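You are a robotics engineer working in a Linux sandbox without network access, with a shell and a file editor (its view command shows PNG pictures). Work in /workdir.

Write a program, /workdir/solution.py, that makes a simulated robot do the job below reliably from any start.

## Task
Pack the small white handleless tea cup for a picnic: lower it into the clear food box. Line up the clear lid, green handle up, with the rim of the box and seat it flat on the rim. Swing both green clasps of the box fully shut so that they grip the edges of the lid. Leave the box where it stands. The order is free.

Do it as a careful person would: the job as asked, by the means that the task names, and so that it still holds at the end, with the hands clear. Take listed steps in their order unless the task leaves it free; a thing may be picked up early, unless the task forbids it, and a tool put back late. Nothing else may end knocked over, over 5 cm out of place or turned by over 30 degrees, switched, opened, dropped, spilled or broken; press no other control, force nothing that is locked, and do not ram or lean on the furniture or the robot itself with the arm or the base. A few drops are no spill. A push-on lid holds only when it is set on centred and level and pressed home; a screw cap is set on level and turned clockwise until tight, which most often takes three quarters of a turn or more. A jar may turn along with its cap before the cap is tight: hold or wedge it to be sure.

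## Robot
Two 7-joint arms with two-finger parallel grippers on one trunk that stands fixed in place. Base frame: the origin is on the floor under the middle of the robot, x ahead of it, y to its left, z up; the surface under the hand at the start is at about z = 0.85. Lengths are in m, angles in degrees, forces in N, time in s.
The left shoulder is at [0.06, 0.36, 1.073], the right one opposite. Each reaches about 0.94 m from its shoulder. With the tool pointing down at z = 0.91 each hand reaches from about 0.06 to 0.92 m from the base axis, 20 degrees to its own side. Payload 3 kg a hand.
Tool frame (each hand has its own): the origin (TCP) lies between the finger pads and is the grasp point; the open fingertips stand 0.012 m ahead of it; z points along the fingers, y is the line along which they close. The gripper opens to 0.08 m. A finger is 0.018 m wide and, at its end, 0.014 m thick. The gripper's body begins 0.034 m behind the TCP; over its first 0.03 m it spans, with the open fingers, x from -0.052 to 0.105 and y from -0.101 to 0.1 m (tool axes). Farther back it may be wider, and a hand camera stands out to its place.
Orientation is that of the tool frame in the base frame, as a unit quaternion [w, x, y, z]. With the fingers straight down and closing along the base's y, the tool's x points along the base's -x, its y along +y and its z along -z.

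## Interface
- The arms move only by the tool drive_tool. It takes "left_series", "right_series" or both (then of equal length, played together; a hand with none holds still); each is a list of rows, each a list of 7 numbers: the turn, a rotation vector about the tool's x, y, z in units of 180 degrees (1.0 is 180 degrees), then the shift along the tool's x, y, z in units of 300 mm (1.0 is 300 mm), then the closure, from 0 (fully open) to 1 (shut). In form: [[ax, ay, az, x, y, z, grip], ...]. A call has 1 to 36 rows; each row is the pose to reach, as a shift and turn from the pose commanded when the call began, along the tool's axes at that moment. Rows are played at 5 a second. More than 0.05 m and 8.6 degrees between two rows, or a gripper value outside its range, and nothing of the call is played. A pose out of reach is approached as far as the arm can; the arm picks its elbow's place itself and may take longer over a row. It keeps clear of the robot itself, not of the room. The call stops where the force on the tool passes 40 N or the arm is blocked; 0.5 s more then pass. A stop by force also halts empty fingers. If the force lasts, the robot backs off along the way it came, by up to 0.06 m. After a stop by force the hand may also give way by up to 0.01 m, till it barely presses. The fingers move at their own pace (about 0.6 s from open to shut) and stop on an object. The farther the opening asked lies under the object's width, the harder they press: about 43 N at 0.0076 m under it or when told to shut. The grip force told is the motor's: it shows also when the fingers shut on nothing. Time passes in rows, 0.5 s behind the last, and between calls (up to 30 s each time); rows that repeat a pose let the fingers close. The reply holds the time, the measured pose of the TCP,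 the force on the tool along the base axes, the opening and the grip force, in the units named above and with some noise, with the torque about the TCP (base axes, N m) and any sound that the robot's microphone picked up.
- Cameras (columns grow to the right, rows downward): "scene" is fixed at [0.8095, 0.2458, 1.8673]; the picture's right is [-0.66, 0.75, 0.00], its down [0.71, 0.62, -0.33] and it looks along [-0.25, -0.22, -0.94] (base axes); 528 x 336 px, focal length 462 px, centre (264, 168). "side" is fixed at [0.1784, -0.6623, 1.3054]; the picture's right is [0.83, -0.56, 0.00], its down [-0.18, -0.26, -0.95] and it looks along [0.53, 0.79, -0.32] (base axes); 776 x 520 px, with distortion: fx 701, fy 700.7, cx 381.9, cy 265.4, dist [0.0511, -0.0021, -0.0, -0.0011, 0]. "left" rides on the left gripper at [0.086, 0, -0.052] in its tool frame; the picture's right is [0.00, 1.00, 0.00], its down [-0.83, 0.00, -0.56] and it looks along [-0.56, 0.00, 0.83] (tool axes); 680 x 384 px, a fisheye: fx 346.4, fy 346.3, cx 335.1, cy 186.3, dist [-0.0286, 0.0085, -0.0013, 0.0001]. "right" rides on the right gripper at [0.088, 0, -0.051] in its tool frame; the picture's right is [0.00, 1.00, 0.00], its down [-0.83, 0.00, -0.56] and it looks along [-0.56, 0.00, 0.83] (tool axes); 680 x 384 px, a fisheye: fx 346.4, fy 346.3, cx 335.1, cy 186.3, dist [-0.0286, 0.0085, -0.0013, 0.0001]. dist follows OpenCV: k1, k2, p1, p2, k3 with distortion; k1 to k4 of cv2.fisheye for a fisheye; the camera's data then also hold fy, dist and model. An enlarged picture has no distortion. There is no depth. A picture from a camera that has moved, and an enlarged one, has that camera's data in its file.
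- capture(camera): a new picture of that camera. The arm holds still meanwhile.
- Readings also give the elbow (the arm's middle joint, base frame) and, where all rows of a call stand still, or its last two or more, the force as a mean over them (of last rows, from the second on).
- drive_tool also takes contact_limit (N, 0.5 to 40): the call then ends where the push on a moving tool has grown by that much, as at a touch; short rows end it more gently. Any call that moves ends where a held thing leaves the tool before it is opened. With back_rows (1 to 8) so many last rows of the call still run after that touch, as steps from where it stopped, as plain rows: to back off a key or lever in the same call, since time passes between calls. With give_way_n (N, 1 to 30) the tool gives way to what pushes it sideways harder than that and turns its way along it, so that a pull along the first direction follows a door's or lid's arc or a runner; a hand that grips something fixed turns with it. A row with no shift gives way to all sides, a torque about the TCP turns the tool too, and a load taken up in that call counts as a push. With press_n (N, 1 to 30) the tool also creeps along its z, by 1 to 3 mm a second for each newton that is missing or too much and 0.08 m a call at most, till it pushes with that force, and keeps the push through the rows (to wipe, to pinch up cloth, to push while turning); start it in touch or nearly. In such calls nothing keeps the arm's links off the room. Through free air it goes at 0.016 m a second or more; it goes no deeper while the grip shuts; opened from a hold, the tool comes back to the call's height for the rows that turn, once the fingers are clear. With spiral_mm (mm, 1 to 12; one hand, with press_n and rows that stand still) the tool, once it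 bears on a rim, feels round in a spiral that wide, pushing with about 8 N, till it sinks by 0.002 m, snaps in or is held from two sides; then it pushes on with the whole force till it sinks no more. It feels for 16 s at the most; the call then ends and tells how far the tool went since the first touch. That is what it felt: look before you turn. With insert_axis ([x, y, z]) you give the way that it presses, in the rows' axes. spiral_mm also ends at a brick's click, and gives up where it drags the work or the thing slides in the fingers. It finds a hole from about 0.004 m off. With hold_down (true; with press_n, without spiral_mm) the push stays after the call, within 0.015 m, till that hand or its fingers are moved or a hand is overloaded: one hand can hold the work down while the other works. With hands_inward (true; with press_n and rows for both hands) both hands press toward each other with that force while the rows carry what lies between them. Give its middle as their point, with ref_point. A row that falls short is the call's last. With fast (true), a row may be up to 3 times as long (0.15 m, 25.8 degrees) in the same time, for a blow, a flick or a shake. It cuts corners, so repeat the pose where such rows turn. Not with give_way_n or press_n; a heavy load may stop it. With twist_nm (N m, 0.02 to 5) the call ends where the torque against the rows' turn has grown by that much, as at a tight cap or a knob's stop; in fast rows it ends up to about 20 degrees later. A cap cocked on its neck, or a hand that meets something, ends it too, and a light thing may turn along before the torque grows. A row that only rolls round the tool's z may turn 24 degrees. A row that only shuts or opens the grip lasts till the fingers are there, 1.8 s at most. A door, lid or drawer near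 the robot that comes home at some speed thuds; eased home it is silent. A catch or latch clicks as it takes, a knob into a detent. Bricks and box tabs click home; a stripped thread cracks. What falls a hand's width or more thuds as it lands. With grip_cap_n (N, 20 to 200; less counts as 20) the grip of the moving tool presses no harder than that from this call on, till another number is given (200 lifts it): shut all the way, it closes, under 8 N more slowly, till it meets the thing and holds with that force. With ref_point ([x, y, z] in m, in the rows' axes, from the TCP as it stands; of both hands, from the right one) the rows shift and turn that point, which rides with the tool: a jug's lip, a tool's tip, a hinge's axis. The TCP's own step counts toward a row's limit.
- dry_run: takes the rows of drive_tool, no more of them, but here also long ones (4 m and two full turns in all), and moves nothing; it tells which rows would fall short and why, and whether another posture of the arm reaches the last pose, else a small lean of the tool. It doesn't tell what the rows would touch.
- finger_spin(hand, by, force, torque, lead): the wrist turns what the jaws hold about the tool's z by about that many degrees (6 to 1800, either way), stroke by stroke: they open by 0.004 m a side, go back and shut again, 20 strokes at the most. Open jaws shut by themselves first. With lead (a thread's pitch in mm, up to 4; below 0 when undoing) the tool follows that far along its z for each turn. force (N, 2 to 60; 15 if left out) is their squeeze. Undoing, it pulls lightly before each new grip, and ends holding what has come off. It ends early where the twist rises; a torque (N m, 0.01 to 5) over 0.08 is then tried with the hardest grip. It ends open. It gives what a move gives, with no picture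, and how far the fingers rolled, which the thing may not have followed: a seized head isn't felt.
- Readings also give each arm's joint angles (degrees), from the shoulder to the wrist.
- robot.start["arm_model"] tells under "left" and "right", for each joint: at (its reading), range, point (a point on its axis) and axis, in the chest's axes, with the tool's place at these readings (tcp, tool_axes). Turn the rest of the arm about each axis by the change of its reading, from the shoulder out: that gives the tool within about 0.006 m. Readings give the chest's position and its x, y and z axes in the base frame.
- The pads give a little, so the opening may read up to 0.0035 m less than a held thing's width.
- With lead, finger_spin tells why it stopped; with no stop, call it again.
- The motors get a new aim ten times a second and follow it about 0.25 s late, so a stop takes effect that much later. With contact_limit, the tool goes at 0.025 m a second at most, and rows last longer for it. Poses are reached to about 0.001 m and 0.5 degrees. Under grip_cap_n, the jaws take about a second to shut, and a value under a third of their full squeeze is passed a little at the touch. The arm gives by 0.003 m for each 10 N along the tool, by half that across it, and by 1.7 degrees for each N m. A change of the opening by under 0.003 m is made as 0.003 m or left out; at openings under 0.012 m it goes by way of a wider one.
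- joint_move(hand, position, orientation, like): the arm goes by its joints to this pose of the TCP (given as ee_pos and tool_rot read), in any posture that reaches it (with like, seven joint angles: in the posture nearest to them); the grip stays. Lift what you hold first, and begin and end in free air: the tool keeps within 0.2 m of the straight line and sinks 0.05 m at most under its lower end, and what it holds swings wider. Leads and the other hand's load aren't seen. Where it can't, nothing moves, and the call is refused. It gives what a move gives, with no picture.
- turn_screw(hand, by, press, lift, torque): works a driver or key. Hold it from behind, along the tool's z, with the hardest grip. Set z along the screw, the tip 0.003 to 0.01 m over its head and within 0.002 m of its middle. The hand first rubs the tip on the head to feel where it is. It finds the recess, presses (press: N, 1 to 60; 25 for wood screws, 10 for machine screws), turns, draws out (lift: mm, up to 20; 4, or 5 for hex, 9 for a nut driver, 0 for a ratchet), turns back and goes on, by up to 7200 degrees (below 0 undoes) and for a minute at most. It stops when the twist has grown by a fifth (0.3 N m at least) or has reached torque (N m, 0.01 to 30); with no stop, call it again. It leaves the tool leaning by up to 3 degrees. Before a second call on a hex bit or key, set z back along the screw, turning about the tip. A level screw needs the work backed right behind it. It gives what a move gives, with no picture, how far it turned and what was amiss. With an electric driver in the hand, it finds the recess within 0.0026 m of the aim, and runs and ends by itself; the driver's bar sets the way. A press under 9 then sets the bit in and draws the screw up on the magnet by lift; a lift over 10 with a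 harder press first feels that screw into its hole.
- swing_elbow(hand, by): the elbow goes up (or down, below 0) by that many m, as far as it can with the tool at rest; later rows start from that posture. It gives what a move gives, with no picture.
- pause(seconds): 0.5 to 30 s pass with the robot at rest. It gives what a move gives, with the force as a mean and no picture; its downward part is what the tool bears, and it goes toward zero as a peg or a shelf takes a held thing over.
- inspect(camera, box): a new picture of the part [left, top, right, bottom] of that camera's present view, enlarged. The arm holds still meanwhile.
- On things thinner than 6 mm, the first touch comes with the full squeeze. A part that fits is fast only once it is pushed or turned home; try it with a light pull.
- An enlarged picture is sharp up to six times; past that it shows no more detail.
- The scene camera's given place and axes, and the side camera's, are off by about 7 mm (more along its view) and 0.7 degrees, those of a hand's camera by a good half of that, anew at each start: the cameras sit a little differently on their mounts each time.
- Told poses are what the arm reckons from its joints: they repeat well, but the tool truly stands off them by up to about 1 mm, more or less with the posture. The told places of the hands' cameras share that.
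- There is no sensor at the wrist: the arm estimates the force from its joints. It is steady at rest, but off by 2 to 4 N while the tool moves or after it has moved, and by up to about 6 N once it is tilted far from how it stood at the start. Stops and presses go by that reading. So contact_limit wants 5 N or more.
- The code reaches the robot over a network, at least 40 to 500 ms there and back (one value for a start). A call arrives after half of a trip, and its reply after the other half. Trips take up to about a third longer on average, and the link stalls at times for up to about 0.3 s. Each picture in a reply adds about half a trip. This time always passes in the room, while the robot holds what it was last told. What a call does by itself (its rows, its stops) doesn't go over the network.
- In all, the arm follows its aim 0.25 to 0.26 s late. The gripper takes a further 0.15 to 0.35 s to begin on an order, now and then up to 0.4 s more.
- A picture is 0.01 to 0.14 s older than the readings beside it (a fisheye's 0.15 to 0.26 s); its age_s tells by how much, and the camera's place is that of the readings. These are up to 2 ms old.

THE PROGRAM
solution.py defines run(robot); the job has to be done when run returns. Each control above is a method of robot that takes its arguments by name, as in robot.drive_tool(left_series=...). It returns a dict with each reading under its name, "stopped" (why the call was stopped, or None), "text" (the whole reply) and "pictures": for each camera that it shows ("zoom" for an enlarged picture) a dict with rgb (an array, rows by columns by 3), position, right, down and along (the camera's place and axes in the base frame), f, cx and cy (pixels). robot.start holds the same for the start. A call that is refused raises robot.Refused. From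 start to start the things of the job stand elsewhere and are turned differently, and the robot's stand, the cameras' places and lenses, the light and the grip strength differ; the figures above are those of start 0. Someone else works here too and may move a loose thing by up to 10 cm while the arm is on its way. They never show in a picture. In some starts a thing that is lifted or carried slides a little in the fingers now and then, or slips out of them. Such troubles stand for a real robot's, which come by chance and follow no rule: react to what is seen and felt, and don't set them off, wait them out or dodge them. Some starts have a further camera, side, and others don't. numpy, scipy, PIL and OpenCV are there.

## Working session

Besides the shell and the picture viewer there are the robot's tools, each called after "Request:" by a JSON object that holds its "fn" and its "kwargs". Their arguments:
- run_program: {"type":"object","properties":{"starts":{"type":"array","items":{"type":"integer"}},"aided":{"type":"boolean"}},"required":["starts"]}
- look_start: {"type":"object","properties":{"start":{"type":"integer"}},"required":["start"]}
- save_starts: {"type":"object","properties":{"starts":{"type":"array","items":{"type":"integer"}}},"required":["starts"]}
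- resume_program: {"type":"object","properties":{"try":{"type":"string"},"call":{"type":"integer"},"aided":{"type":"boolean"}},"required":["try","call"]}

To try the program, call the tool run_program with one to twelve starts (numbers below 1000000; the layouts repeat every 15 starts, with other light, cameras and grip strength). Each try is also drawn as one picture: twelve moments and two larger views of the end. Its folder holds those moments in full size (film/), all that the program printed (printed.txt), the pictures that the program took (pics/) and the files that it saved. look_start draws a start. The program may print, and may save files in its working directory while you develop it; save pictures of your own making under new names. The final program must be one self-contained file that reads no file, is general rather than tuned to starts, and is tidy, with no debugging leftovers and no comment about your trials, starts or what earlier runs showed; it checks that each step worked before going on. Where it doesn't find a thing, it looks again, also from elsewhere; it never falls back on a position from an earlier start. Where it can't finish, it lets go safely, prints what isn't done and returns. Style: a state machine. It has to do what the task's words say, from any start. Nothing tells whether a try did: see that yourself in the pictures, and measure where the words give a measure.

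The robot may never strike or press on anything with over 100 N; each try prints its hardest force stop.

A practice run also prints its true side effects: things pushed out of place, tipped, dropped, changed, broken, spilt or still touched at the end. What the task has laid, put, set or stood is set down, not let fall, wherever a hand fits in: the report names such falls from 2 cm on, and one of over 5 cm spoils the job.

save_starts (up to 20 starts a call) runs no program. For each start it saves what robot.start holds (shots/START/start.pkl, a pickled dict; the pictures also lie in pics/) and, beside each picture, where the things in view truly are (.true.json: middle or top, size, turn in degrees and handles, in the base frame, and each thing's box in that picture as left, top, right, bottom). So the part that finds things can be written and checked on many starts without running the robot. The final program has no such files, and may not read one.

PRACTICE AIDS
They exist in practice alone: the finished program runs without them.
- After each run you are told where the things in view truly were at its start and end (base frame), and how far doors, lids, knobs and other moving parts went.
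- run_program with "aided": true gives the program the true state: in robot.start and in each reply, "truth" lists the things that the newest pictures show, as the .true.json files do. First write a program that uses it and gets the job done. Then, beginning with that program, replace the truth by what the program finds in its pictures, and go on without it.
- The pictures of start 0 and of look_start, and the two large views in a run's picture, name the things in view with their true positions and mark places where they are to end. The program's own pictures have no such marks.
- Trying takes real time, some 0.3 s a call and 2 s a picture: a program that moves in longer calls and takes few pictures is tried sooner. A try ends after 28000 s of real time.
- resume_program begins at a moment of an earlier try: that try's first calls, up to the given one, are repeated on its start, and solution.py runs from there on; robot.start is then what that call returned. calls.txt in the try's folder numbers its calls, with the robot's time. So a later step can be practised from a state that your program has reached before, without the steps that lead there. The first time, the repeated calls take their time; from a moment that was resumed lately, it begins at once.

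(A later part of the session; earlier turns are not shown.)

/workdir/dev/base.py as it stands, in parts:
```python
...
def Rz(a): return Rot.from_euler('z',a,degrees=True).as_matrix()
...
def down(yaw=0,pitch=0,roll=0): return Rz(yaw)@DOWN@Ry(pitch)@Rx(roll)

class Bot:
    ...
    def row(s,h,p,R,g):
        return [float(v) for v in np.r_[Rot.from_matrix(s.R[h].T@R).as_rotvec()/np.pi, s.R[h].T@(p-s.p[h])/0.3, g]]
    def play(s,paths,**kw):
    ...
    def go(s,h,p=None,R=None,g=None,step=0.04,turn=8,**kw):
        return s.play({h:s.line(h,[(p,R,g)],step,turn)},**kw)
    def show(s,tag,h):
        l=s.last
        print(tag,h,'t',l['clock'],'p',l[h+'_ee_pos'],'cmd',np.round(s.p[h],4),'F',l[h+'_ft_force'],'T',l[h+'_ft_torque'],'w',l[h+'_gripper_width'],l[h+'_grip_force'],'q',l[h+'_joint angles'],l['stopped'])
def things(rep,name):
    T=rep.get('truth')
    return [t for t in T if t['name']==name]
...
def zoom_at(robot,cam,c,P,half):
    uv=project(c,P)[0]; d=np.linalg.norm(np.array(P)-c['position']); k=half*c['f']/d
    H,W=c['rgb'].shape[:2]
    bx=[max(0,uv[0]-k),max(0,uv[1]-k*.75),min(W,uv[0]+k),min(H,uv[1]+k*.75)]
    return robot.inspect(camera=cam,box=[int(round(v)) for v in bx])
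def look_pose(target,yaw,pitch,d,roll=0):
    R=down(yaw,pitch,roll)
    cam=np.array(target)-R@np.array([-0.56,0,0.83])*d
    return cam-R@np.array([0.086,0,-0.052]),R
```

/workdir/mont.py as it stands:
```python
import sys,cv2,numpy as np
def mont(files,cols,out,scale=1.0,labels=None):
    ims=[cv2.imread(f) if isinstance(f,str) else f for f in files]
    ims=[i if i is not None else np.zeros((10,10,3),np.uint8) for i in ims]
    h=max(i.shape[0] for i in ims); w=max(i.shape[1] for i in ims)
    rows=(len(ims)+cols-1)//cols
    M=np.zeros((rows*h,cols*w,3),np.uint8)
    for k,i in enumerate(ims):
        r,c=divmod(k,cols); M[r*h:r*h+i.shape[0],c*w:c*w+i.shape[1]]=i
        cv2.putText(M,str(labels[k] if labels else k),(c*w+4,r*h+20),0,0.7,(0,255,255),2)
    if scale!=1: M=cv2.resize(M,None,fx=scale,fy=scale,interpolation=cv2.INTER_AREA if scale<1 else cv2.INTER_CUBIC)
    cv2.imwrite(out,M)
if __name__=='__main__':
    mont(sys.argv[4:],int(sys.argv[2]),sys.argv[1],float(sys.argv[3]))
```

View /tmp/m.png

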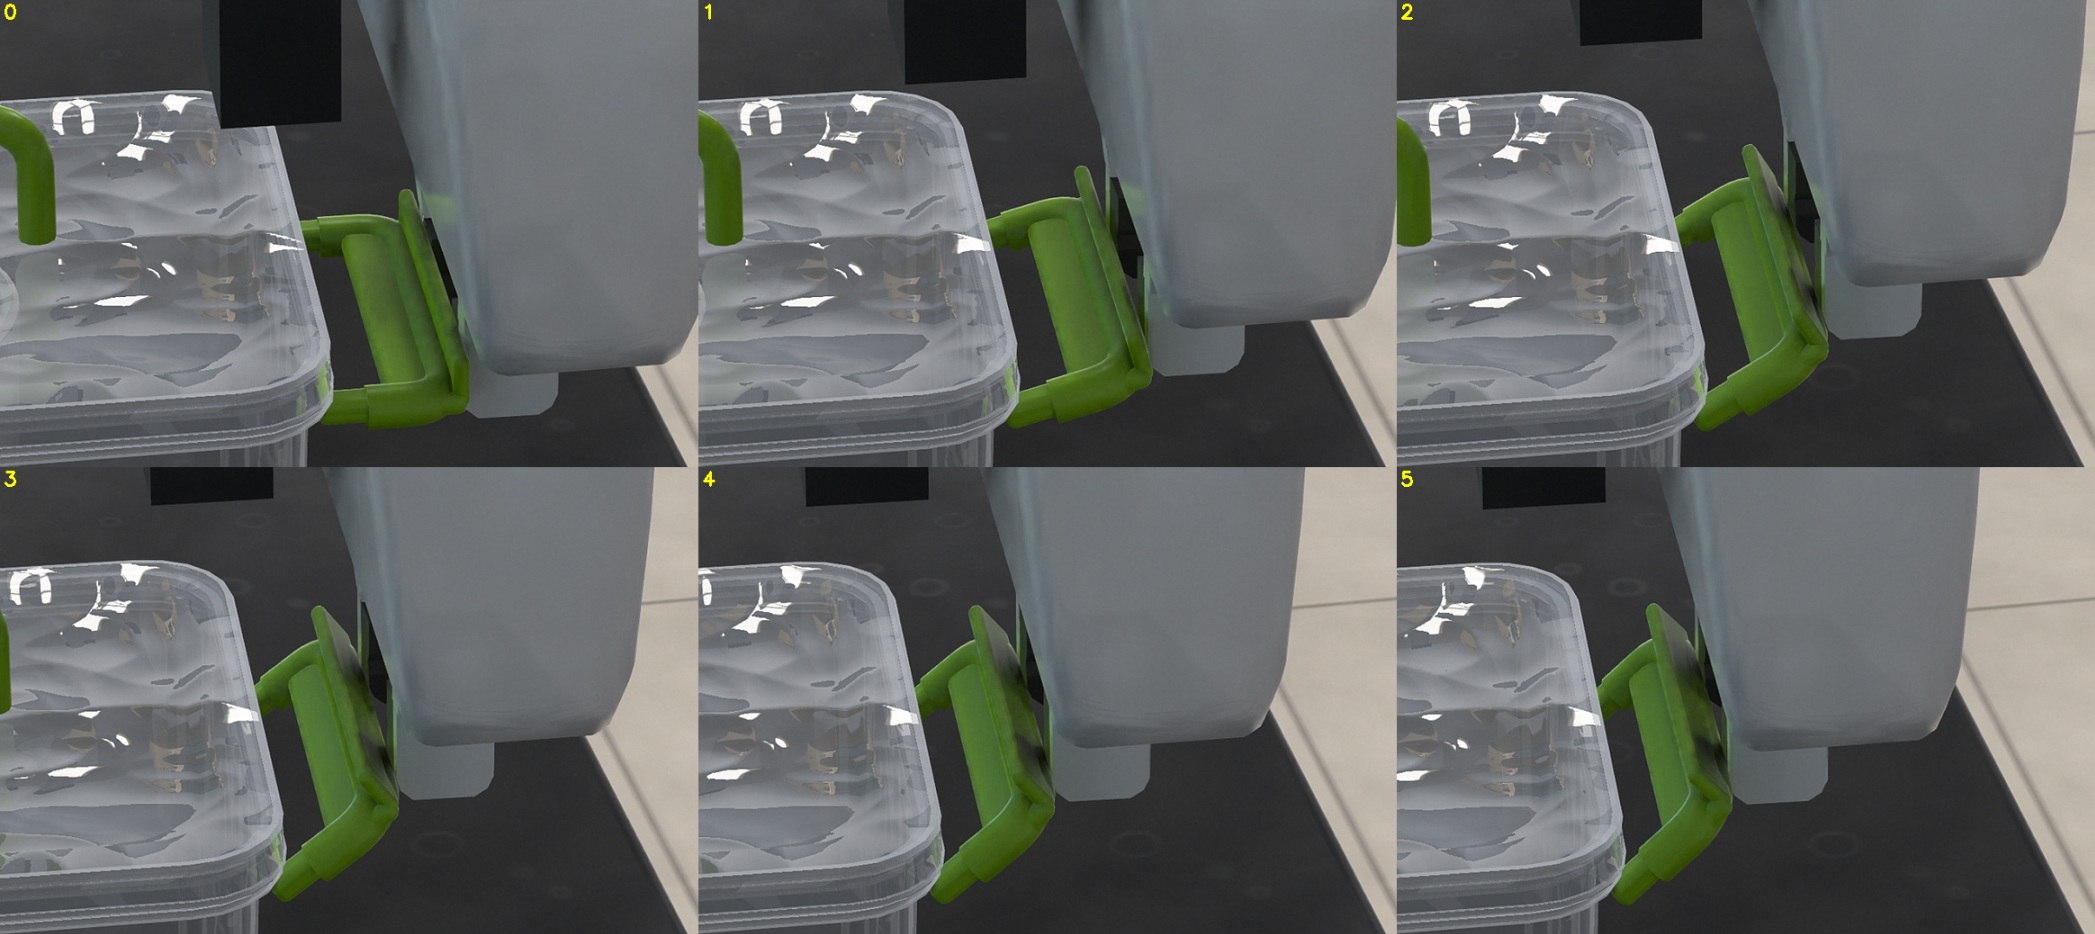

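```bash
cd /workdir; cat > dev/e4.py <<'E'
def state(robot,tag,cam='side'):
    r=robot.capture(camera=cam)
    print(tag,'box',[(t['centre'],t['yaw'],t['tilt']) for t in things(r,'clear food box')],'lid',[(t['centre'],t['yaw'],t['tilt']) for t in things(r,'clear box lid')],'clasps',[t['now'] for t in things(r,'green box clasp')],[t['centre'] for t in things(r,'mug')])
    return r['pictures'][cam]
def clasp(b,robot,B,ang,tilt,side,cam_in,slope):
    a=np.radians(ang); u=np.array([np.cos(a),np.sin(a),0]); Z=np.array([0,0,1.]); v=np.cross(Z,u)
    piv=B+u*0.0865+Z*0.916
    h='left'
    R=down(ang,tilt) if cam_in else down(ang-180,-tilt)
    w=0.05; g=1-w/0.08
    sg=1 if cam_in else -1
    def at(s,z,d=0.005): return piv+u*s+Z*z-R@np.array([0.009*sg,side*(w/2+0.005),d])
    def heel(th): t=np.radians(th+7); return np.array([0.024*np.sin(t),0.024*np.cos(t)])
    s0,z0=heel(100)
    print('z axis',R[:,2],'start',at(s0,z0))
    b.go(h,at(s0+0.006,0.09),R,g=g)
    b.go(h,at(s0+0.006,z0),step=0.01,contact_limit=6); b.show('down',h)
    c=state(robot,'pre'); zoom_at(robot,'side',c,piv+u*0.03+Z*0.015,0.08)
    robot.capture(camera=h)
    ex=0
    for grp in ((100,100,96,93,90),(85,80,75,70),(65,60,55,50),(45,40,35,30),(25,20,15,10),(7,5),(2,0),(-5,),(-10,)):
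        way=[]
        for th in grp:
            s,z=heel(th)
            ex=slope*(heel(max(th,60))[1]-z0)
            way.append((at(s-ex,z),R,g))
        b.play({h:way})
        if 'heard' in b.last['text']: print(b.last['text'].splitlines()[-1:],b.last.get('heard'))
        c=state(robot,th)
        if th in (70,10): zoom_at(robot,'side',c,piv+u*0.01+Z*0.015,0.06); robot.capture(camera=h)
        if 'heard' in b.last['text']: break
    b.go(h,b.p[h]+u*0.005)
    b.go(h,b.p[h]+Z*0.1)
    r=robot.capture(camera=h)
    return np.array(things(r,'clear food box')[0]['centre'])*[1,1,0]
def run(robot):
    b=Bot(robot)
    B=np.array([0.632,0.18,0.0])
    B=clasp(b,robot,B,-3,8,-1,True,0.1)
    B=clasp(b,robot,B,177,15,-1,False,0.1)
E
cat dev/base.py dev/e4.py > solution.py
```

```text
(no output)
```

Request:
{"fn": "resume_program", "kwargs": {"try": "004_start4", "call": 27, "aided": true}}

```text
start 4: the program ran to its end; ended at 81 s after 56 calls; force stops 0; side effects: none; picture: runs/009_start4/film.png
truly, at the start (base frame, m): small tea cup middle [0.635, 0.311, 0.885], turned 112.0 degrees; clear food box middle [0.632, 0.18, 0.891], turned 87.0 degrees; clear box lid middle [0.563, -0.075, 0.869], turned 140.0 degrees; clear box top [0.632, 0.18, 0.933], turned 87.0 degrees; green box clasp middle [0.529, 0.185, 0.913], turned to 100.0 degrees (shut 0.0, open 150.0); green box clasp middle [0.735, 0.175, 0.913], turned to 100.0 degrees (shut 0.0, open 150.0); lunch plate middle [0.85, -0.02, 0.862], turned -90.0 degrees
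truly, at the end (base frame, m): small tea cup middle [0.634, 0.179, 0.889], turned 129.0 degrees; clear food box middle [0.634, 0.18, 0.891], turned 87.0 degrees; clear box lid middle [0.634, 0.18, 0.947], turned 87.0 degrees; clear box top [0.634, 0.18, 0.933], turned 87.0 degrees; green box clasp middle [0.548, 0.184, 0.932], turned to 0.1 degrees (shut 0.0, open 150.0); green box clasp middle [0.72, 0.175, 0.932], turned to 0.0 degrees (shut 0.0, open 150.0); mug middle [0.81, 0.18, 0.897], turned 110.0 degrees; plastic board middle [0.82, 0.43, 0.855], turned -88.0 degrees; teaspoon middle [0.89, 0.24, 0.857], turned -5.0 degrees; lunch plate middle [0.85, -0.02, 0.862], turned -90.0 degrees
truly, parts that move: green box clasp turns from 0 (shut) to 150 (open) degrees: 100 at the start, 61.6 to 100 on the way, 61.6 at the end; green box clasp turns from 0 (shut) to 150 (open) degrees: 100 at the start, 95.3 to 100 on the way, 95.3 at the end; green box clasp turns from 0 (shut) to 150 (open) degrees: 100 at the start, 0 to 100 on the way, 0 at the end; green box clasp turns from 0 (shut) to 150 (open) degrees: 100.1 at the start, 79.5 to 100.1 on the way, 79.5 at the end; green box clasp turns from 0 (shut) to 150 (open) degrees: 76.6 at the start, 0 to 76.6 on the way, 0 at the end; green box clasp turns from 0 (shut) to 150 (open) degrees: 100.1 at the start, 100.1 to 100.1 on the way, 100.1 at the end; green box clasp turns from 0 (shut) to 150 (open) degrees: 56.5 at the start, 56.5 to 56.5 on the way, 56.5 at the end; green box clasp turns from 0 (shut) to 150 (open) degrees: 100.1 at the start, 100.1 to 100.1 on the way, 100.1 at the end
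.632, 0.18, 0.891], 87.0, 0)] lid [([0.632, 0.18, 0.947], 87.0, 0)] clasps [100.0, 95.3] [[0.81, 0.18, 0.897], [1.1, 0.2, 0.897]]
70 box [([0.631, 0.18, 0.891], 87.0, 0)] lid [([0.631, 0.18, 0.947], 87.0, 0)] clasps [100.1, 76.5] [[0.81, 0.18, 0.897], [1.1, 0.2, 0.897]]
50 box [([0.629, 0.18, 0.891], 87.0, 0)] lid [([0.63, 0.18, 0.947], 87.0, 0)] clasps [100.1, 56.5] [[0.81, 0.18, 0.897], [1.1, 0.2, 0.897]]
30 box [([0.627, 0.18, 0.891], 87.0, 0)] lid [([0.628, 0.181, 0.947], 87.0, 0)] clasps [100.1, 40.4] [[0.81, 0.18, 0.897], [1.1, 0.2, 0.897]]
10 box [([0.627, 0.18, 0.891], 87.0, 0)] lid [([0.628, 0.181, 0.947], 87.0, 0)] clasps [100.1, 19.8] [[0.81, 0.18, 0.897], [1.1, 0.2, 0.897]]
5 box [([0.627, 0.18, 0.891], 87.0, 0)] lid [([0.628, 0.181, 0.947], 87.0, 0)] clasps [100.1, 14.3] [[0.81, 0.18, 0.897], [1.1, 0.2, 0.897]]
0 box [([0.627, 0.18, 0.891], 87.0, 0)] lid [([0.628, 0.181, 0.947], 87.0, 0)] clasps [100.1, 8.3] [[0.81, 0.18, 0.897], [1.1, 0.2, 0.897]]
['heard: click'] click
-5 box [([0.627, 0.18, 0.891], 87.0, 0)] lid [([0.627, 0.181, 0.947], 87.0, 0)] clasps [100.1, 0.1] [[0.81, 0.18, 0.897], [1.1, 0.2, 0.897]]
z axis [ 0.25846434 -0.01354554 -0.96592583] start [0.50929502 0.21620983 0.91148334]
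down left t 66.9 p [0.5034, 0.2159, 0.9118] cmd [0.5033 0.2165 0.9115] F [0.4, 1.2, -0.5] T [-0.15, 0.08, 0.16] w 0.05 0.0 q [9.4, -1.1, 7.5, 152.9, -14.9, 13.9, 27.9] None
pre box [([0.627, 0.18, 0.891], 87.0, 0)] lid [([0.627, 0.181, 0.947], 87.0, 0)] clasps [100.1, 0.1] [[0.81, 0.18, 0.897]]
90 box [([0.628, 0.18, 0.891], 87.0, 0)] lid [([0.628, 0.181, 0.947], 87.0, 0)] clasps [97.5, 0.0] [[0.81, 0.18, 0.897]]
70 box [([0.63, 0.18, 0.891], 87.0, 0)] lid [([0.63, 0.18, 0.947], 87.0, 0)] clasps [79.5, 0.0] [[0.81, 0.18, 0.897]]
50 box [([0.632, 0.18, 0.891], 87.0, 0)] lid [([0.632, 0.18, 0.947], 87.0, 0)] clasps [61.6, 0.0] [[0.81, 0.18, 0.897]]
30 box [([0.634, 0.18, 0.891], 87.0, 0)] lid [([0.633, 0.18, 0.947], 87.0, 0)] clasps [41.0, 0.0] [[0.81, 0.18, 0.897]]
10 box [([0.634, 0.18, 0.891], 87.0, 0)] lid [([0.634, 0.18, 0.947], 87.0, 0)] clasps [19.4, 0.0] [[0.81, 0.18, 0.897]]
5 box [([0.634, 0.18, 0.891], 87.0, 0)] lid [([0.634, 0.18, 0.947], 87.0, 0)] clasps [16.3, 0.0] [[0.81, 0.18, 0.897]]
0 box [([0.634, 0.18, 0.891], 87.0, 0)] lid [([0.634, 0.18, 0.947], 87.0, 0)] clasps [9.3, 0.0] [[0.81, 0.18, 0.897]]
['heard: click'] click
-5 box [([0.634, 0.18, 0.891], 87.0, 0)] lid [([0.634, 0.18, 0.947], 87.0, 0)] clasps [0.1, 0.0] [[0.81, 0.18, 0.897]]
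```

```bash
cd /workdir; d=$(ls -d runs/* | tail -1); python3 mont.py /tmp/m.png 3 0.85 $(ls $d/pics/*zoom.png $d/pics/*left.png | grep -v 000_)
```

```text
(no output)
```

View /tmp/m.png

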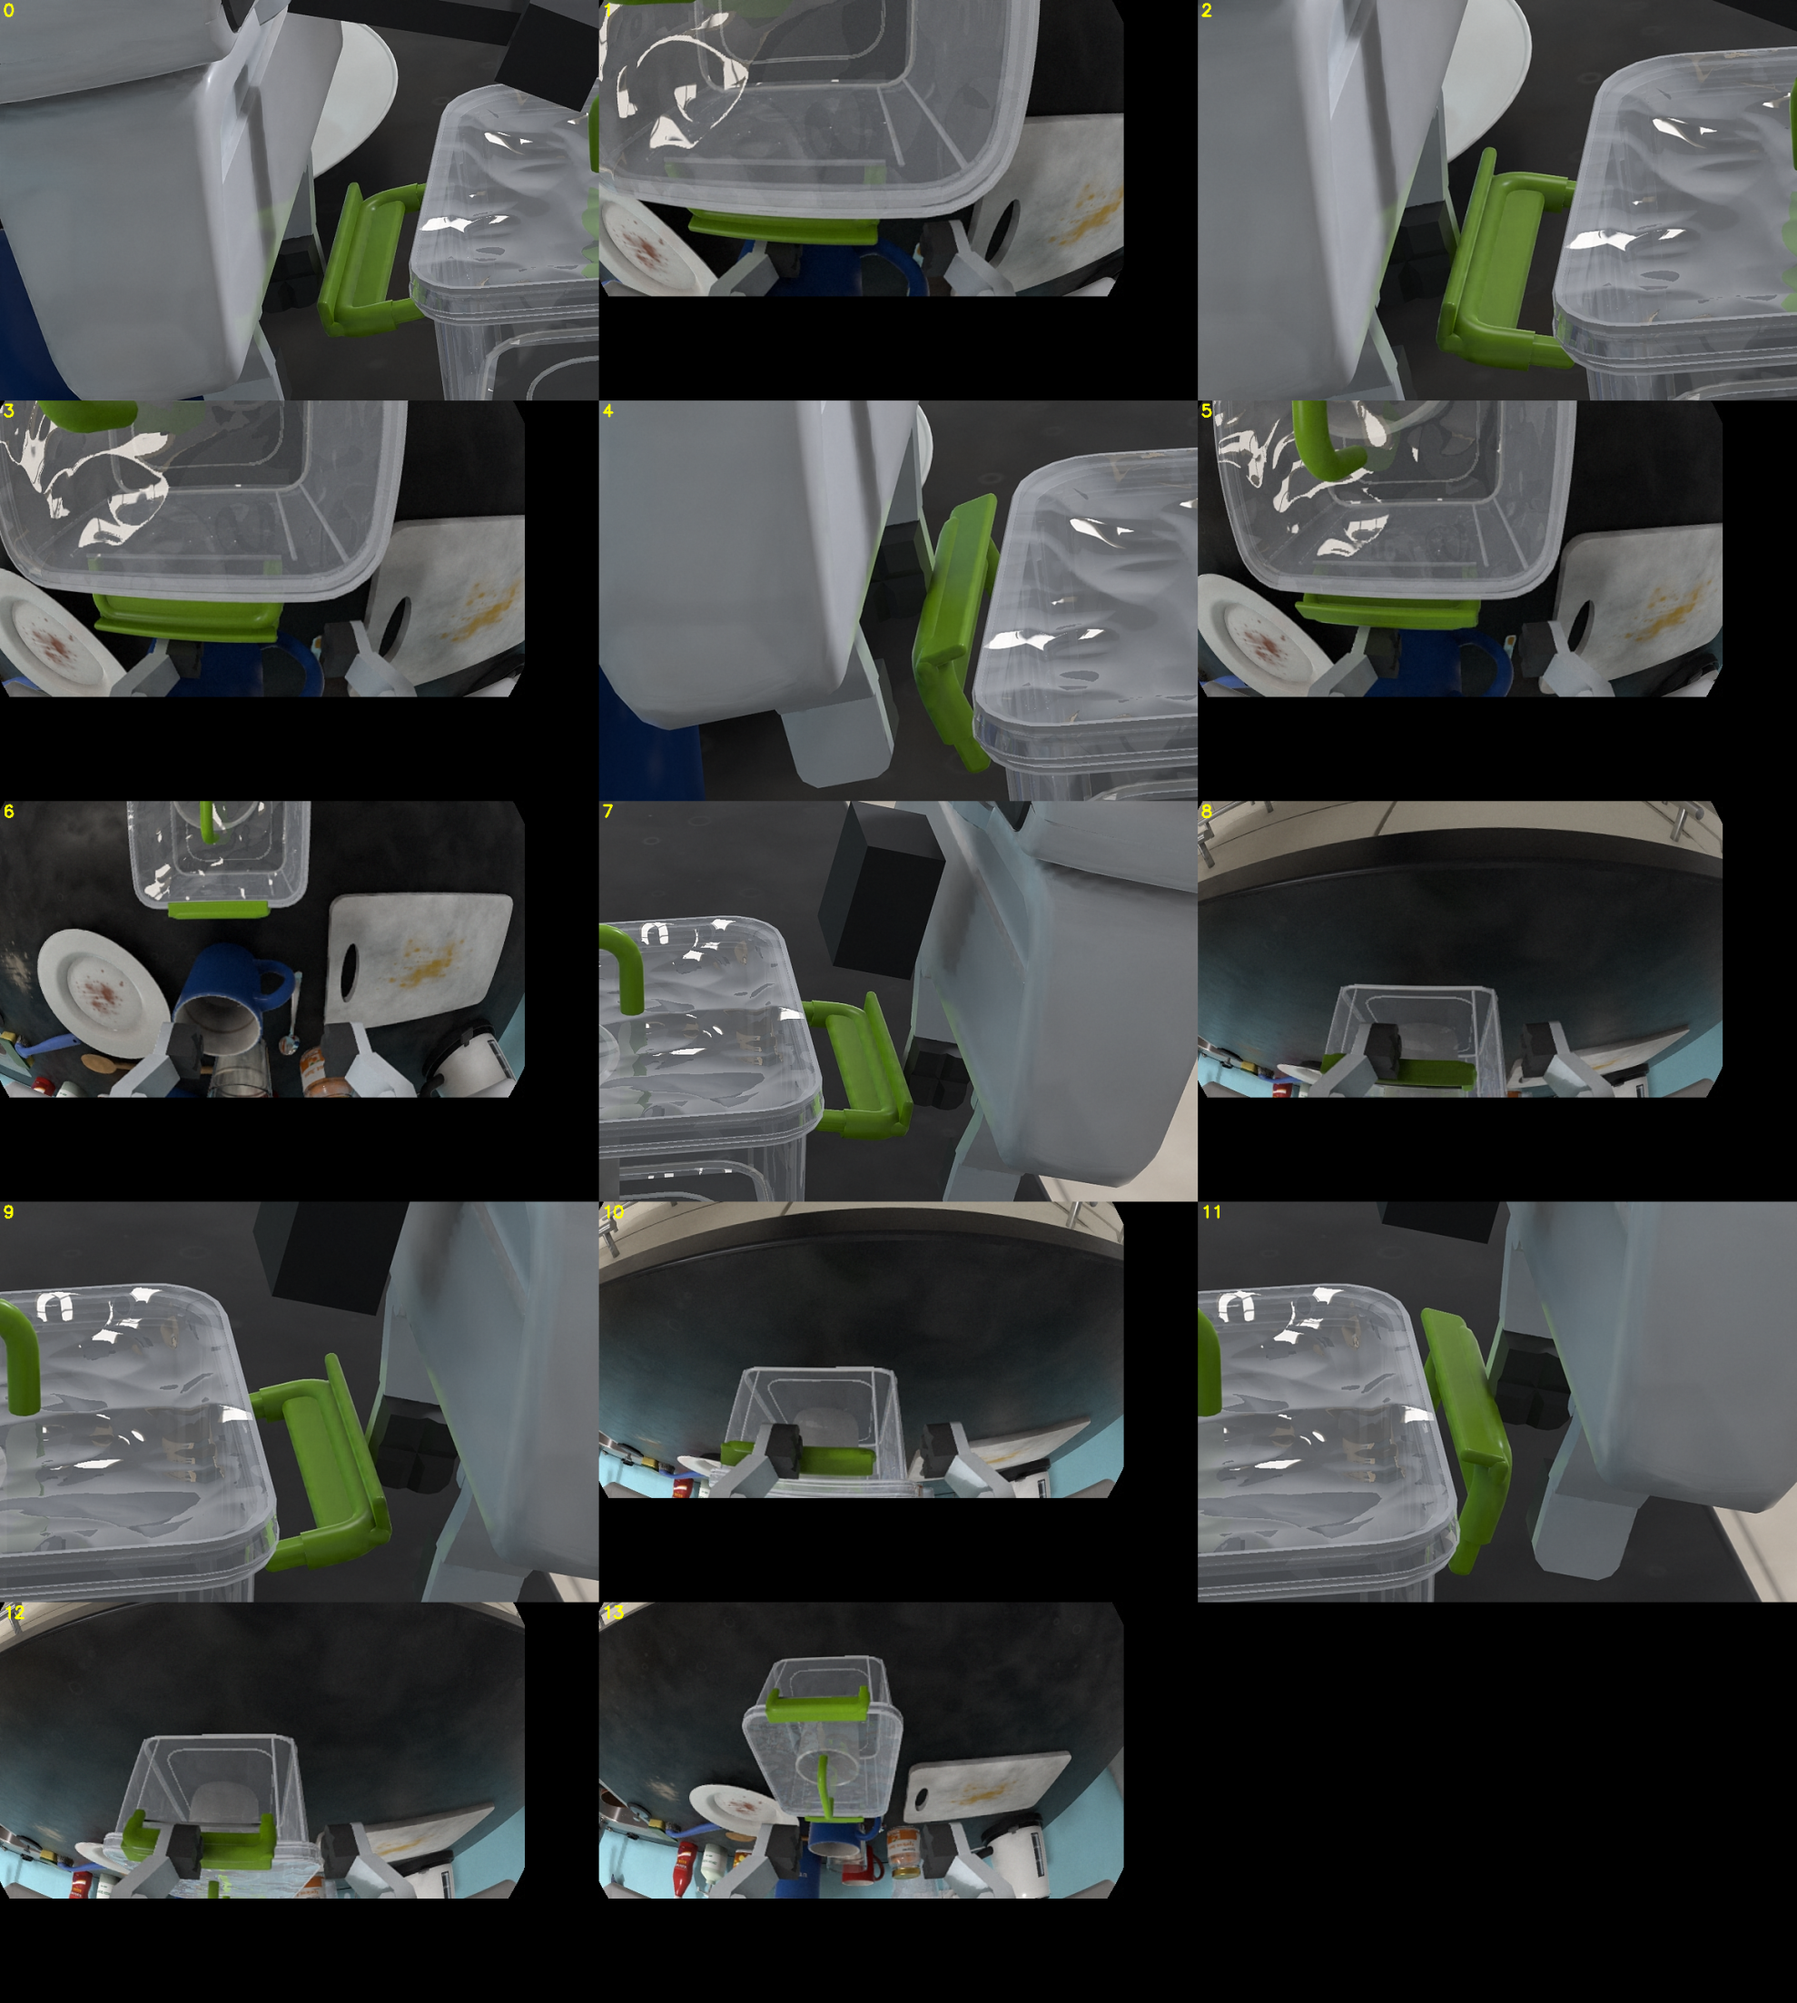

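```bash
cd /workdir; cat runs/004_start4/calls.txt | tail -12; cat > dev/e5.py <<'E'
def run(robot):
    b=Bot(robot); h='right'; b.g[h]=1
    def st(tag):
        r=robot.capture(camera=h)
        bx=things(r,'clear food box')[0]; ld=things(r,'clear box lid')[0]
        print(tag,'box',bx['centre'],bx['yaw'],'lid',ld['centre'],ld['yaw'],ld['tilt'],ld['foot_top_z'],'tcp',b.last[h+'_ee_pos'],b.last[h+'_ft_force'],b.last[h+'_ft_torque'])
        return np.array(bx['centre']),np.array(ld['centre']),bx['yaw']
    for dx,dy,da in ((0,0,0),(.002,0,0),(-.002,0,0),(0,.002,0),(.003,0,0),(0,-.003,0),(.004,0,0),(0,.004,0),(-.006,0,0),(0,0,2),(0,0,-4)):
        B,L,by=st('pre')
        p=b.p[h]+(B-L)*[1,1,0]+[dx,dy,0]; p[2]=0.973
        b.go(h,p,down(by-90+da))
        st('   off')
        b.go(h,p-[0,0,0.018],step=0.001,contact_limit=6)
        st(f'   {dx,dy,da}')
        b.go(h,b.p[h]+[0,0,0.013],step=0.005)
E
cat dev/base.py dev/e5.py > solution.py
```

```text
16 25.0 s drive_tool
17 25.1 s capture
18 27.6 s drive_tool
19 27.6 s capture
20 28.9 s drive_tool
21 29.0 s capture
22 33.1 s drive_tool
23 33.2 s capture
24 34.4 s drive_tool
25 35.8 s drive_tool
26 35.9 s capture
27 39.6 s drive_tool
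```

Request:
{"fn": "resume_program", "kwargs": {"try": "004_start4", "call": 20, "aided": true}}

```text
start 4: the program ran to its end; ended at 88 s after 66 calls; force stops 0; side effects: box lid is still touched; picture: runs/010_start4/film.png
truly, at the start (base frame, m): small tea cup middle [0.635, 0.311, 0.885], turned 112.0 degrees; clear food box middle [0.632, 0.18, 0.891], turned 87.0 degrees; clear box lid middle [0.563, -0.075, 0.869], turned 140.0 degrees; clear box top [0.632, 0.18, 0.933], turned 87.0 degrees; green box clasp middle [0.529, 0.185, 0.913], turned to 100.0 degrees (shut 0.0, open 150.0); green box clasp middle [0.735, 0.175, 0.913], turned to 100.0 degrees (shut 0.0, open 150.0); lunch plate middle [0.85, -0.02, 0.862], turned -90.0 degrees
truly, at the end (base frame, m): small tea cup middle [0.632, 0.179, 0.889], turned 129.0 degrees; clear food box middle [0.632, 0.18, 0.891], turned 87.0 degrees; clear box lid middle [0.632, 0.18, 0.965], turned 83.0 degrees; clear box top [0.632, 0.18, 0.933], turned 87.0 degrees; green box clasp middle [0.53, 0.185, 0.913], turned to 100.2 degrees (shut 0.0, open 150.0); green box clasp middle [0.735, 0.174, 0.913], turned to 100.2 degrees (shut 0.0, open 150.0); mug middle [0.81, 0.18, 0.897], turned 110.0 degrees; teaspoon middle [0.89, 0.24, 0.857], turned -5.0 degrees; lunch plate middle [0.85, -0.02, 0.862], turned -90.0 degrees; tumbler middle [0.95, 0.17, 0.896], turned -90.0 degrees; plastic board middle [0.82, 0.43, 0.855], turned -88.0 degrees; lid middle [0.985, 0.29, 0.949], turned -70.0 degrees; emptied jam jar middle [0.985, 0.29, 0.901], turned -70.0 degrees; top drawer unit drawer middle [0.773, -0.14, 0.726], slid to 0.0 (shut 0.0, open 0.663); wooden spoon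 middle [1.005, 0.0, 0.858], turned -87.0 degrees
truly, parts that move: green box clasp turns from 0 (shut) to 150 (open) degrees: 100 at the start, 100 to 100.2 on the way, 100.2 at the end; green box clasp turns from 0 (shut) to 150 (open) degrees: 100 at the start, 100 to 100.1 on the way, 100.1 at the end; kettle switch turns from 0 (shut) to 14 (open) degrees: 0 at the start, 0 to 0 on the way, 0 at the end; top drawer unit drawer slides from 0 (shut) to 663 (open) mm: 0 at the start, 0 to 0 on the way, 0 at the end; second drawer unit drawer slides from 0 (shut) to 663 (open) mm: 0 at the start, 0 to 0 on the way, 0 at the end; green box clasp turns from 0 (shut) to 150 (open) degrees: 100.1 at the start, 100.1 to 100.2 on the way, 100.2 at the end; green box clasp turns from 0 (shut) to 150 (open) degrees: 100.2 at the start, 100.2 to 100.2 on the way, 100.2 at the end
8, 0.891] 87.0 lid [0.636, 0.179, 0.962] 87.0 2 [0.94, 0.983] tcp [0.6357, 0.1792, 0.9776] [-0.3, -0.7, -1.0] [0.09, -0.22, -0.13]
   off box [0.632, 0.18, 0.891] 87.0 lid [0.632, 0.184, 0.957] 87.0 1 [0.936, 0.978] tcp [0.6318, 0.1841, 0.973] [-0.6, -1.0, 0.6] [0.07, -0.23, -0.04]
STOP stopped in row 13 (right hand): the force on the tool changed by as much as was asked; the commanded pose now lies on the row's line, as far along as the tool got
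   (0, 0.004, 0) box [0.632, 0.18, 0.891] 87.0 lid [0.632, 0.184, 0.949] 87.0 2 [0.928, 0.971] tcp [0.6319, 0.1844, 0.9648] [-0.6, 0.7, 0.9] [-0.17, -0.41, -0.07]
pre box [0.632, 0.18, 0.891] 87.0 lid [0.632, 0.184, 0.962] 87.0 2 [0.941, 0.984] tcp [0.6321, 0.1843, 0.9778] [-0.8, 0.3, -1.1] [-0.22, -0.27, -0.33]
   off box [0.632, 0.18, 0.891] 87.0 lid [0.627, 0.179, 0.958] 87.0 2 [0.936, 0.98] tcp [0.6262, 0.1802, 0.9733] [-0.3, -0.2, 0.3] [-0.12, -0.18, -0.34]
STOP stopped in row 11 (right hand): the force on the tool changed by as much as was asked; the commanded pose now lies on the row's line, as far along as the tool got
   (-0.006, 0, 0) box [0.632, 0.18, 0.891] 87.0 lid [0.627, 0.18, 0.952] 87.0 0 [0.932, 0.971] tcp [0.6264, 0.1805, 0.9676] [-0.5, -0.9, 1.1] [0.02, -0.27, -0.2]
pre box [0.632, 0.18, 0.891] 87.0 lid [0.626, 0.18, 0.965] 87.0 0 [0.945, 0.984] tcp [0.6254, 0.1801, 0.9803] [-1.9, 0.7, -0.7] [-0.15, -0.45, -0.15]
   off box [0.632, 0.18, 0.891] 87.0 lid [0.632, 0.18, 0.957] 89.0 1 [0.937, 0.977] tcp [0.6316, 0.18, 0.973] [-1.1, 0.2, -0.2] [-0.2, -0.29, -0.02]
STOP stopped in row 10 (right hand): the force on the tool changed by as much as was asked; the commanded pose now lies on the row's line, as far along as the tool got
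   (0, 0, 2) box [0.632, 0.18, 0.891] 87.0 lid [0.632, 0.18, 0.952] 89.0 0 [0.933, 0.971] tcp [0.6317, 0.1802, 0.9674] [-0.9, -0.5, 1.3] [-0.07, -0.39, -0.01]
pre box [0.632, 0.18, 0.891] 87.0 lid [0.632, 0.18, 0.964] 89.0 0 [0.945, 0.983] tcp [0.6316, 0.1802, 0.98] [-0.6, -0.4, -1.2] [-0.03, -0.4, -0.31]
   off box [0.632, 0.18, 0.891] 87.0 lid [0.632, 0.18, 0.958] 83.0 0 [0.938, 0.977] tcp [0.6317, 0.1797, 0.9734] [-0.4, 0.3, 0.1] [-0.02, -0.09, -0.17]
STOP stopped in row 10 (right hand): the force on the tool changed by as much as was asked; the commanded pose now lies on the row's line, as far along as the tool got
   (0, 0, -4) box [0.632, 0.18, 0.891] 87.0 lid [0.632, 0.18, 0.952] 83.0 0 [0.933, 0.971] tcp [0.6319, 0.1798, 0.9676] [-1.0, 1.3, 1.6] [-0.23, -0.16, -0.1]
```

```bash
cd /workdir; d=$(ls -d runs/* | tail -1); grep -v STOP $d/printed.txt | grep -v ^pre
```

```text
   off box [0.632, 0.18, 0.891] 87.0 lid [0.631, 0.18, 0.957] 87.0 0 [0.938, 0.976] tcp [0.6307, 0.1799, 0.9722] [-0.2, 0.1, 0.6] [-0.02, -0.1, -0.13]
   (0, 0, 0) box [0.632, 0.18, 0.891] 87.0 lid [0.632, 0.18, 0.947] 87.0 0 [0.928, 0.966] tcp [0.6313, 0.1802, 0.9626] [-1.8, -2.3, 0.4] [0.13, -0.25, -0.21]
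   off box [0.632, 0.18, 0.891] 87.0 lid [0.634, 0.18, 0.958] 87.0 0 [0.938, 0.977] tcp [0.6336, 0.18, 0.9731] [-1.2, 1.1, 0.4] [-0.14, -0.37, -0.22]
   (0.002, 0, 0) box [0.632, 0.18, 0.891] 87.0 lid [0.634, 0.18, 0.949] 87.0 2 [0.928, 0.971] tcp [0.6334, 0.18, 0.965] [-1.0, -0.4, 1.8] [-0.08, -0.12, -0.22]
   off box [0.632, 0.18, 0.891] 87.0 lid [0.63, 0.18, 0.957] 87.0 2 [0.936, 0.978] tcp [0.6299, 0.1802, 0.9729] [-0.3, -0.8, -0.3] [0.04, -0.14, -0.2]
   (-0.002, 0, 0) box [0.632, 0.18, 0.891] 87.0 lid [0.631, 0.18, 0.95] 87.0 2 [0.928, 0.971] tcp [0.6302, 0.1807, 0.9655] [-0.6, 0.4, 1.2] [-0.18, -0.1, -0.12]
   off box [0.632, 0.18, 0.891] 87.0 lid [0.632, 0.183, 0.957] 87.0 1 [0.937, 0.977] tcp [0.6318, 0.183, 0.9732] [-0.8, 0.2, 0.2] [-0.22, -0.32, -0.15]
   (0, 0.002, 0) box [0.632, 0.18, 0.891] 87.0 lid [0.632, 0.182, 0.949] 87.0 2 [0.928, 0.971] tcp [0.6314, 0.1825, 0.9651] [0.1, -0.1, 1.3] [-0.07, -0.15, -0.18]
   off box [0.632, 0.18, 0.891] 87.0 lid [0.636, 0.179, 0.958] 87.0 3 [0.935, 0.98] tcp [0.6355, 0.1798, 0.9732] [-1.3, 0.9, 1.4] [-0.04, -0.38, -0.3]
   (0.003, 0, 0) box [0.632, 0.18, 0.891] 87.0 lid [0.635, 0.18, 0.949] 87.0 2 [0.928, 0.971] tcp [0.6348, 0.1796, 0.965] [-0.9, 0.3, 1.7] [0.04, -0.26, -0.16]
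   off box [0.632, 0.18, 0.891] 87.0 lid [0.632, 0.177, 0.957] 87.0 1 [0.936, 0.979] tcp [0.632, 0.1771, 0.9726] [-0.1, 0.7, -0.3] [-0.06, -0.12, -0.07]
   (0, -0.003, 0) box [0.632, 0.18, 0.891] 87.0 lid [0.633, 0.178, 0.949] 87.0 2 [0.928, 0.971] tcp [0.6323, 0.1773, 0.9651] [-0.7, -0.1, 0.2] [0.02, -0.29, -0.14]
   off box [0.632, 0.18, 0.891] 87.0 lid [0.636, 0.18, 0.957] 87.0 2 [0.935, 0.979] tcp [0.6356, 0.1794, 0.9729] [-1.3, -0.2, 0.3] [-0.19, -0.22, -0.24]
   (0.004, 0, 0) box [0.632, 0.18, 0.891] 87.0 lid [0.635, 0.179, 0.949] 87.0 2 [0.928, 0.971] tcp [0.6352, 0.1787, 0.9651] [-1.0, 0.0, 1.2] [-0.06, -0.13, -0.12]
   off box [0.632, 0.18, 0.891] 87.0 lid [0.632, 0.184, 0.957] 87.0 1 [0.936, 0.978] tcp [0.6318, 0.1841, 0.973] [-0.6, -1.0, 0.6] [0.07, -0.23, -0.04]
   (0, 0.004, 0) box [0.632, 0.18, 0.891] 87.0 lid [0.632, 0.184, 0.949] 87.0 2 [0.928, 0.971] tcp [0.6319, 0.1844, 0.9648] [-0.6, 0.7, 0.9] [-0.17, -0.41, -0.07]
   off box [0.632, 0.18, 0.891] 87.0 lid [0.627, 0.179, 0.958] 87.0 2 [0.936, 0.98] tcp [0.6262, 0.1802, 0.9733] [-0.3, -0.2, 0.3] [-0.12, -0.18, -0.34]
   (-0.006, 0, 0) box [0.632, 0.18, 0.891] 87.0 lid [0.627, 0.18, 0.952] 87.0 0 [0.932, 0.971] tcp [0.6264, 0.1805, 0.9676] [-0.5, -0.9, 1.1] [0.02, -0.27, -0.2]
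   off box [0.632, 0.18, 0.891] 87.0 lid [0.632, 0.18, 0.957] 89.0 1 [0.937, 0.977] tcp [0.6316, 0.18, 0.973] [-1.1, 0.2, -0.2] [-0.2, -0.29, -0.02]
   (0, 0, 2) box [0.632, 0.18, 0.891] 87.0 lid [0.632, 0.18, 0.952] 89.0 0 [0.933, 0.971] tcp [0.6317, 0.1802, 0.9674] [-0.9, -0.5, 1.3] [-0.07, -0.39, -0.01]
   off box [0.632, 0.18, 0.891] 87.0 lid [0.632, 0.18, 0.958] 83.0 0 [0.938, 0.977] tcp [0.6317, 0.1797, 0.9734] [-0.4, 0.3, 0.1] [-0.02, -0.09, -0.17]
   (0, 0, -4) box [0.632, 0.18, 0.891] 87.0 lid [0.632, 0.18, 0.952] 83.0 0 [0.933, 0.971] tcp [0.6319, 0.1798, 0.9676] [-1.0, 1.3, 1.6] [-0.23, -0.16, -0.1]
```

```bash
cd /workdir; cat > dev/e6.py <<'E'
def wrap(a,m=180): return (a+m/2)%m-m/2
def run(robot):
    b=Bot(robot); S=robot.start; log=[]
    cup=np.array(things(S,'small tea cup')[0]['centre']); bx=things(S,'clear food box')[0]; ld=things(S,'clear box lid')[0]
    B=np.array(bx['centre']); L=np.array(ld['centre']); B[2]=0.93; L[2]=0.86
    r=robot.dry_run(left_series=[b.row('left',np.array([0.9,0,1.0]),down(0),0),b.row('left',np.array([0.6,0.2,1.0]),down(170),0),b.row('left',np.array([0.6,-0.3,1.15]),down(170),0)]); print(r)
    r=robot.dry_run(left_series=[b.row('left',np.array([0.6,0.2,1.0]),down(30),0)]); print(r)
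    def snap(h,tag,zooms=()):
        r=robot.capture(camera=h); c=r['pictures'][h]
        log.append(dict(h=h,tag=tag,c=c,p=b.last[h+'_ee_pos'],q=b.last[h+'_tool_rot'],w=b.last[h+'_gripper_width'],truth=r['truth'],cmd=(b.p[h],b.R[h])))
        for P in zooms:
            z=zoom_at(robot,h,c,P,0.03)['pictures']['zoom']
            log.append(dict(h=h,tag=tag+'z',c=z,p=b.last[h+'_ee_pos'],q=b.last[h+'_tool_rot'],truth=r['truth']))
    def corner(C,yaw,i,j): return C+Rz(yaw)@np.array([0.05*i,0.07*j,0])
    b.go('right',[0.5,-0.35,1.2])
    for yaw,pitch,d,roll in ((0,0,0.27,0),(-70,0,0.22,0),(-30,-25,0.22,0),(10,0,0.22,25),(60,0,0.22,0),(0,15,0.2,0)):
        b.go('left',*look_pose(B,yaw,pitch,d,roll)); b.show('L','left'); snap('left','box',[corner(B,bx['yaw'],1,1),corner(B,bx['yaw'],-1,-1)] if ZOOM else ())
    for yaw,pitch,d in ((0,0,0.25),(-60,0,0.18)):
        b.go('left',*look_pose(cup,yaw,pitch,d)); snap('left','cup')
    b.go('left',[0.5,0.4,1.2],down())
    for yaw,pitch,d,roll in ((0,0,0.29,0),(70,0,0.25,0),(30,-25,0.25,0),(-10,0,0.25,-25),(-60,0,0.25,0),(0,15,0.22,0)):
        b.go('right',*look_pose(L,yaw,pitch,d,roll)); b.show('R','right'); snap('right','lid',[corner(L,ld['yaw'],1,1),corner(L,ld['yaw'],-1,-1)] if ZOOM else ())
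    b.go('right',b.p['right']+[0,0,0.08])
    for yaw,pitch,d,roll in ((30,0,0.27,0),(90,0,0.22,0),(30,-25,0.22,0),(-20,0,0.22,-20)):
        b.go('right',*look_pose(B,yaw,pitch,d,roll)); b.show('R','right'); snap('right','box')
    pickle.dump(log,open('log.pkl','wb'))
ZOOM=True
E
cat dev/base.py dev/e6.py > solution.py
```

```text
(no output)
```

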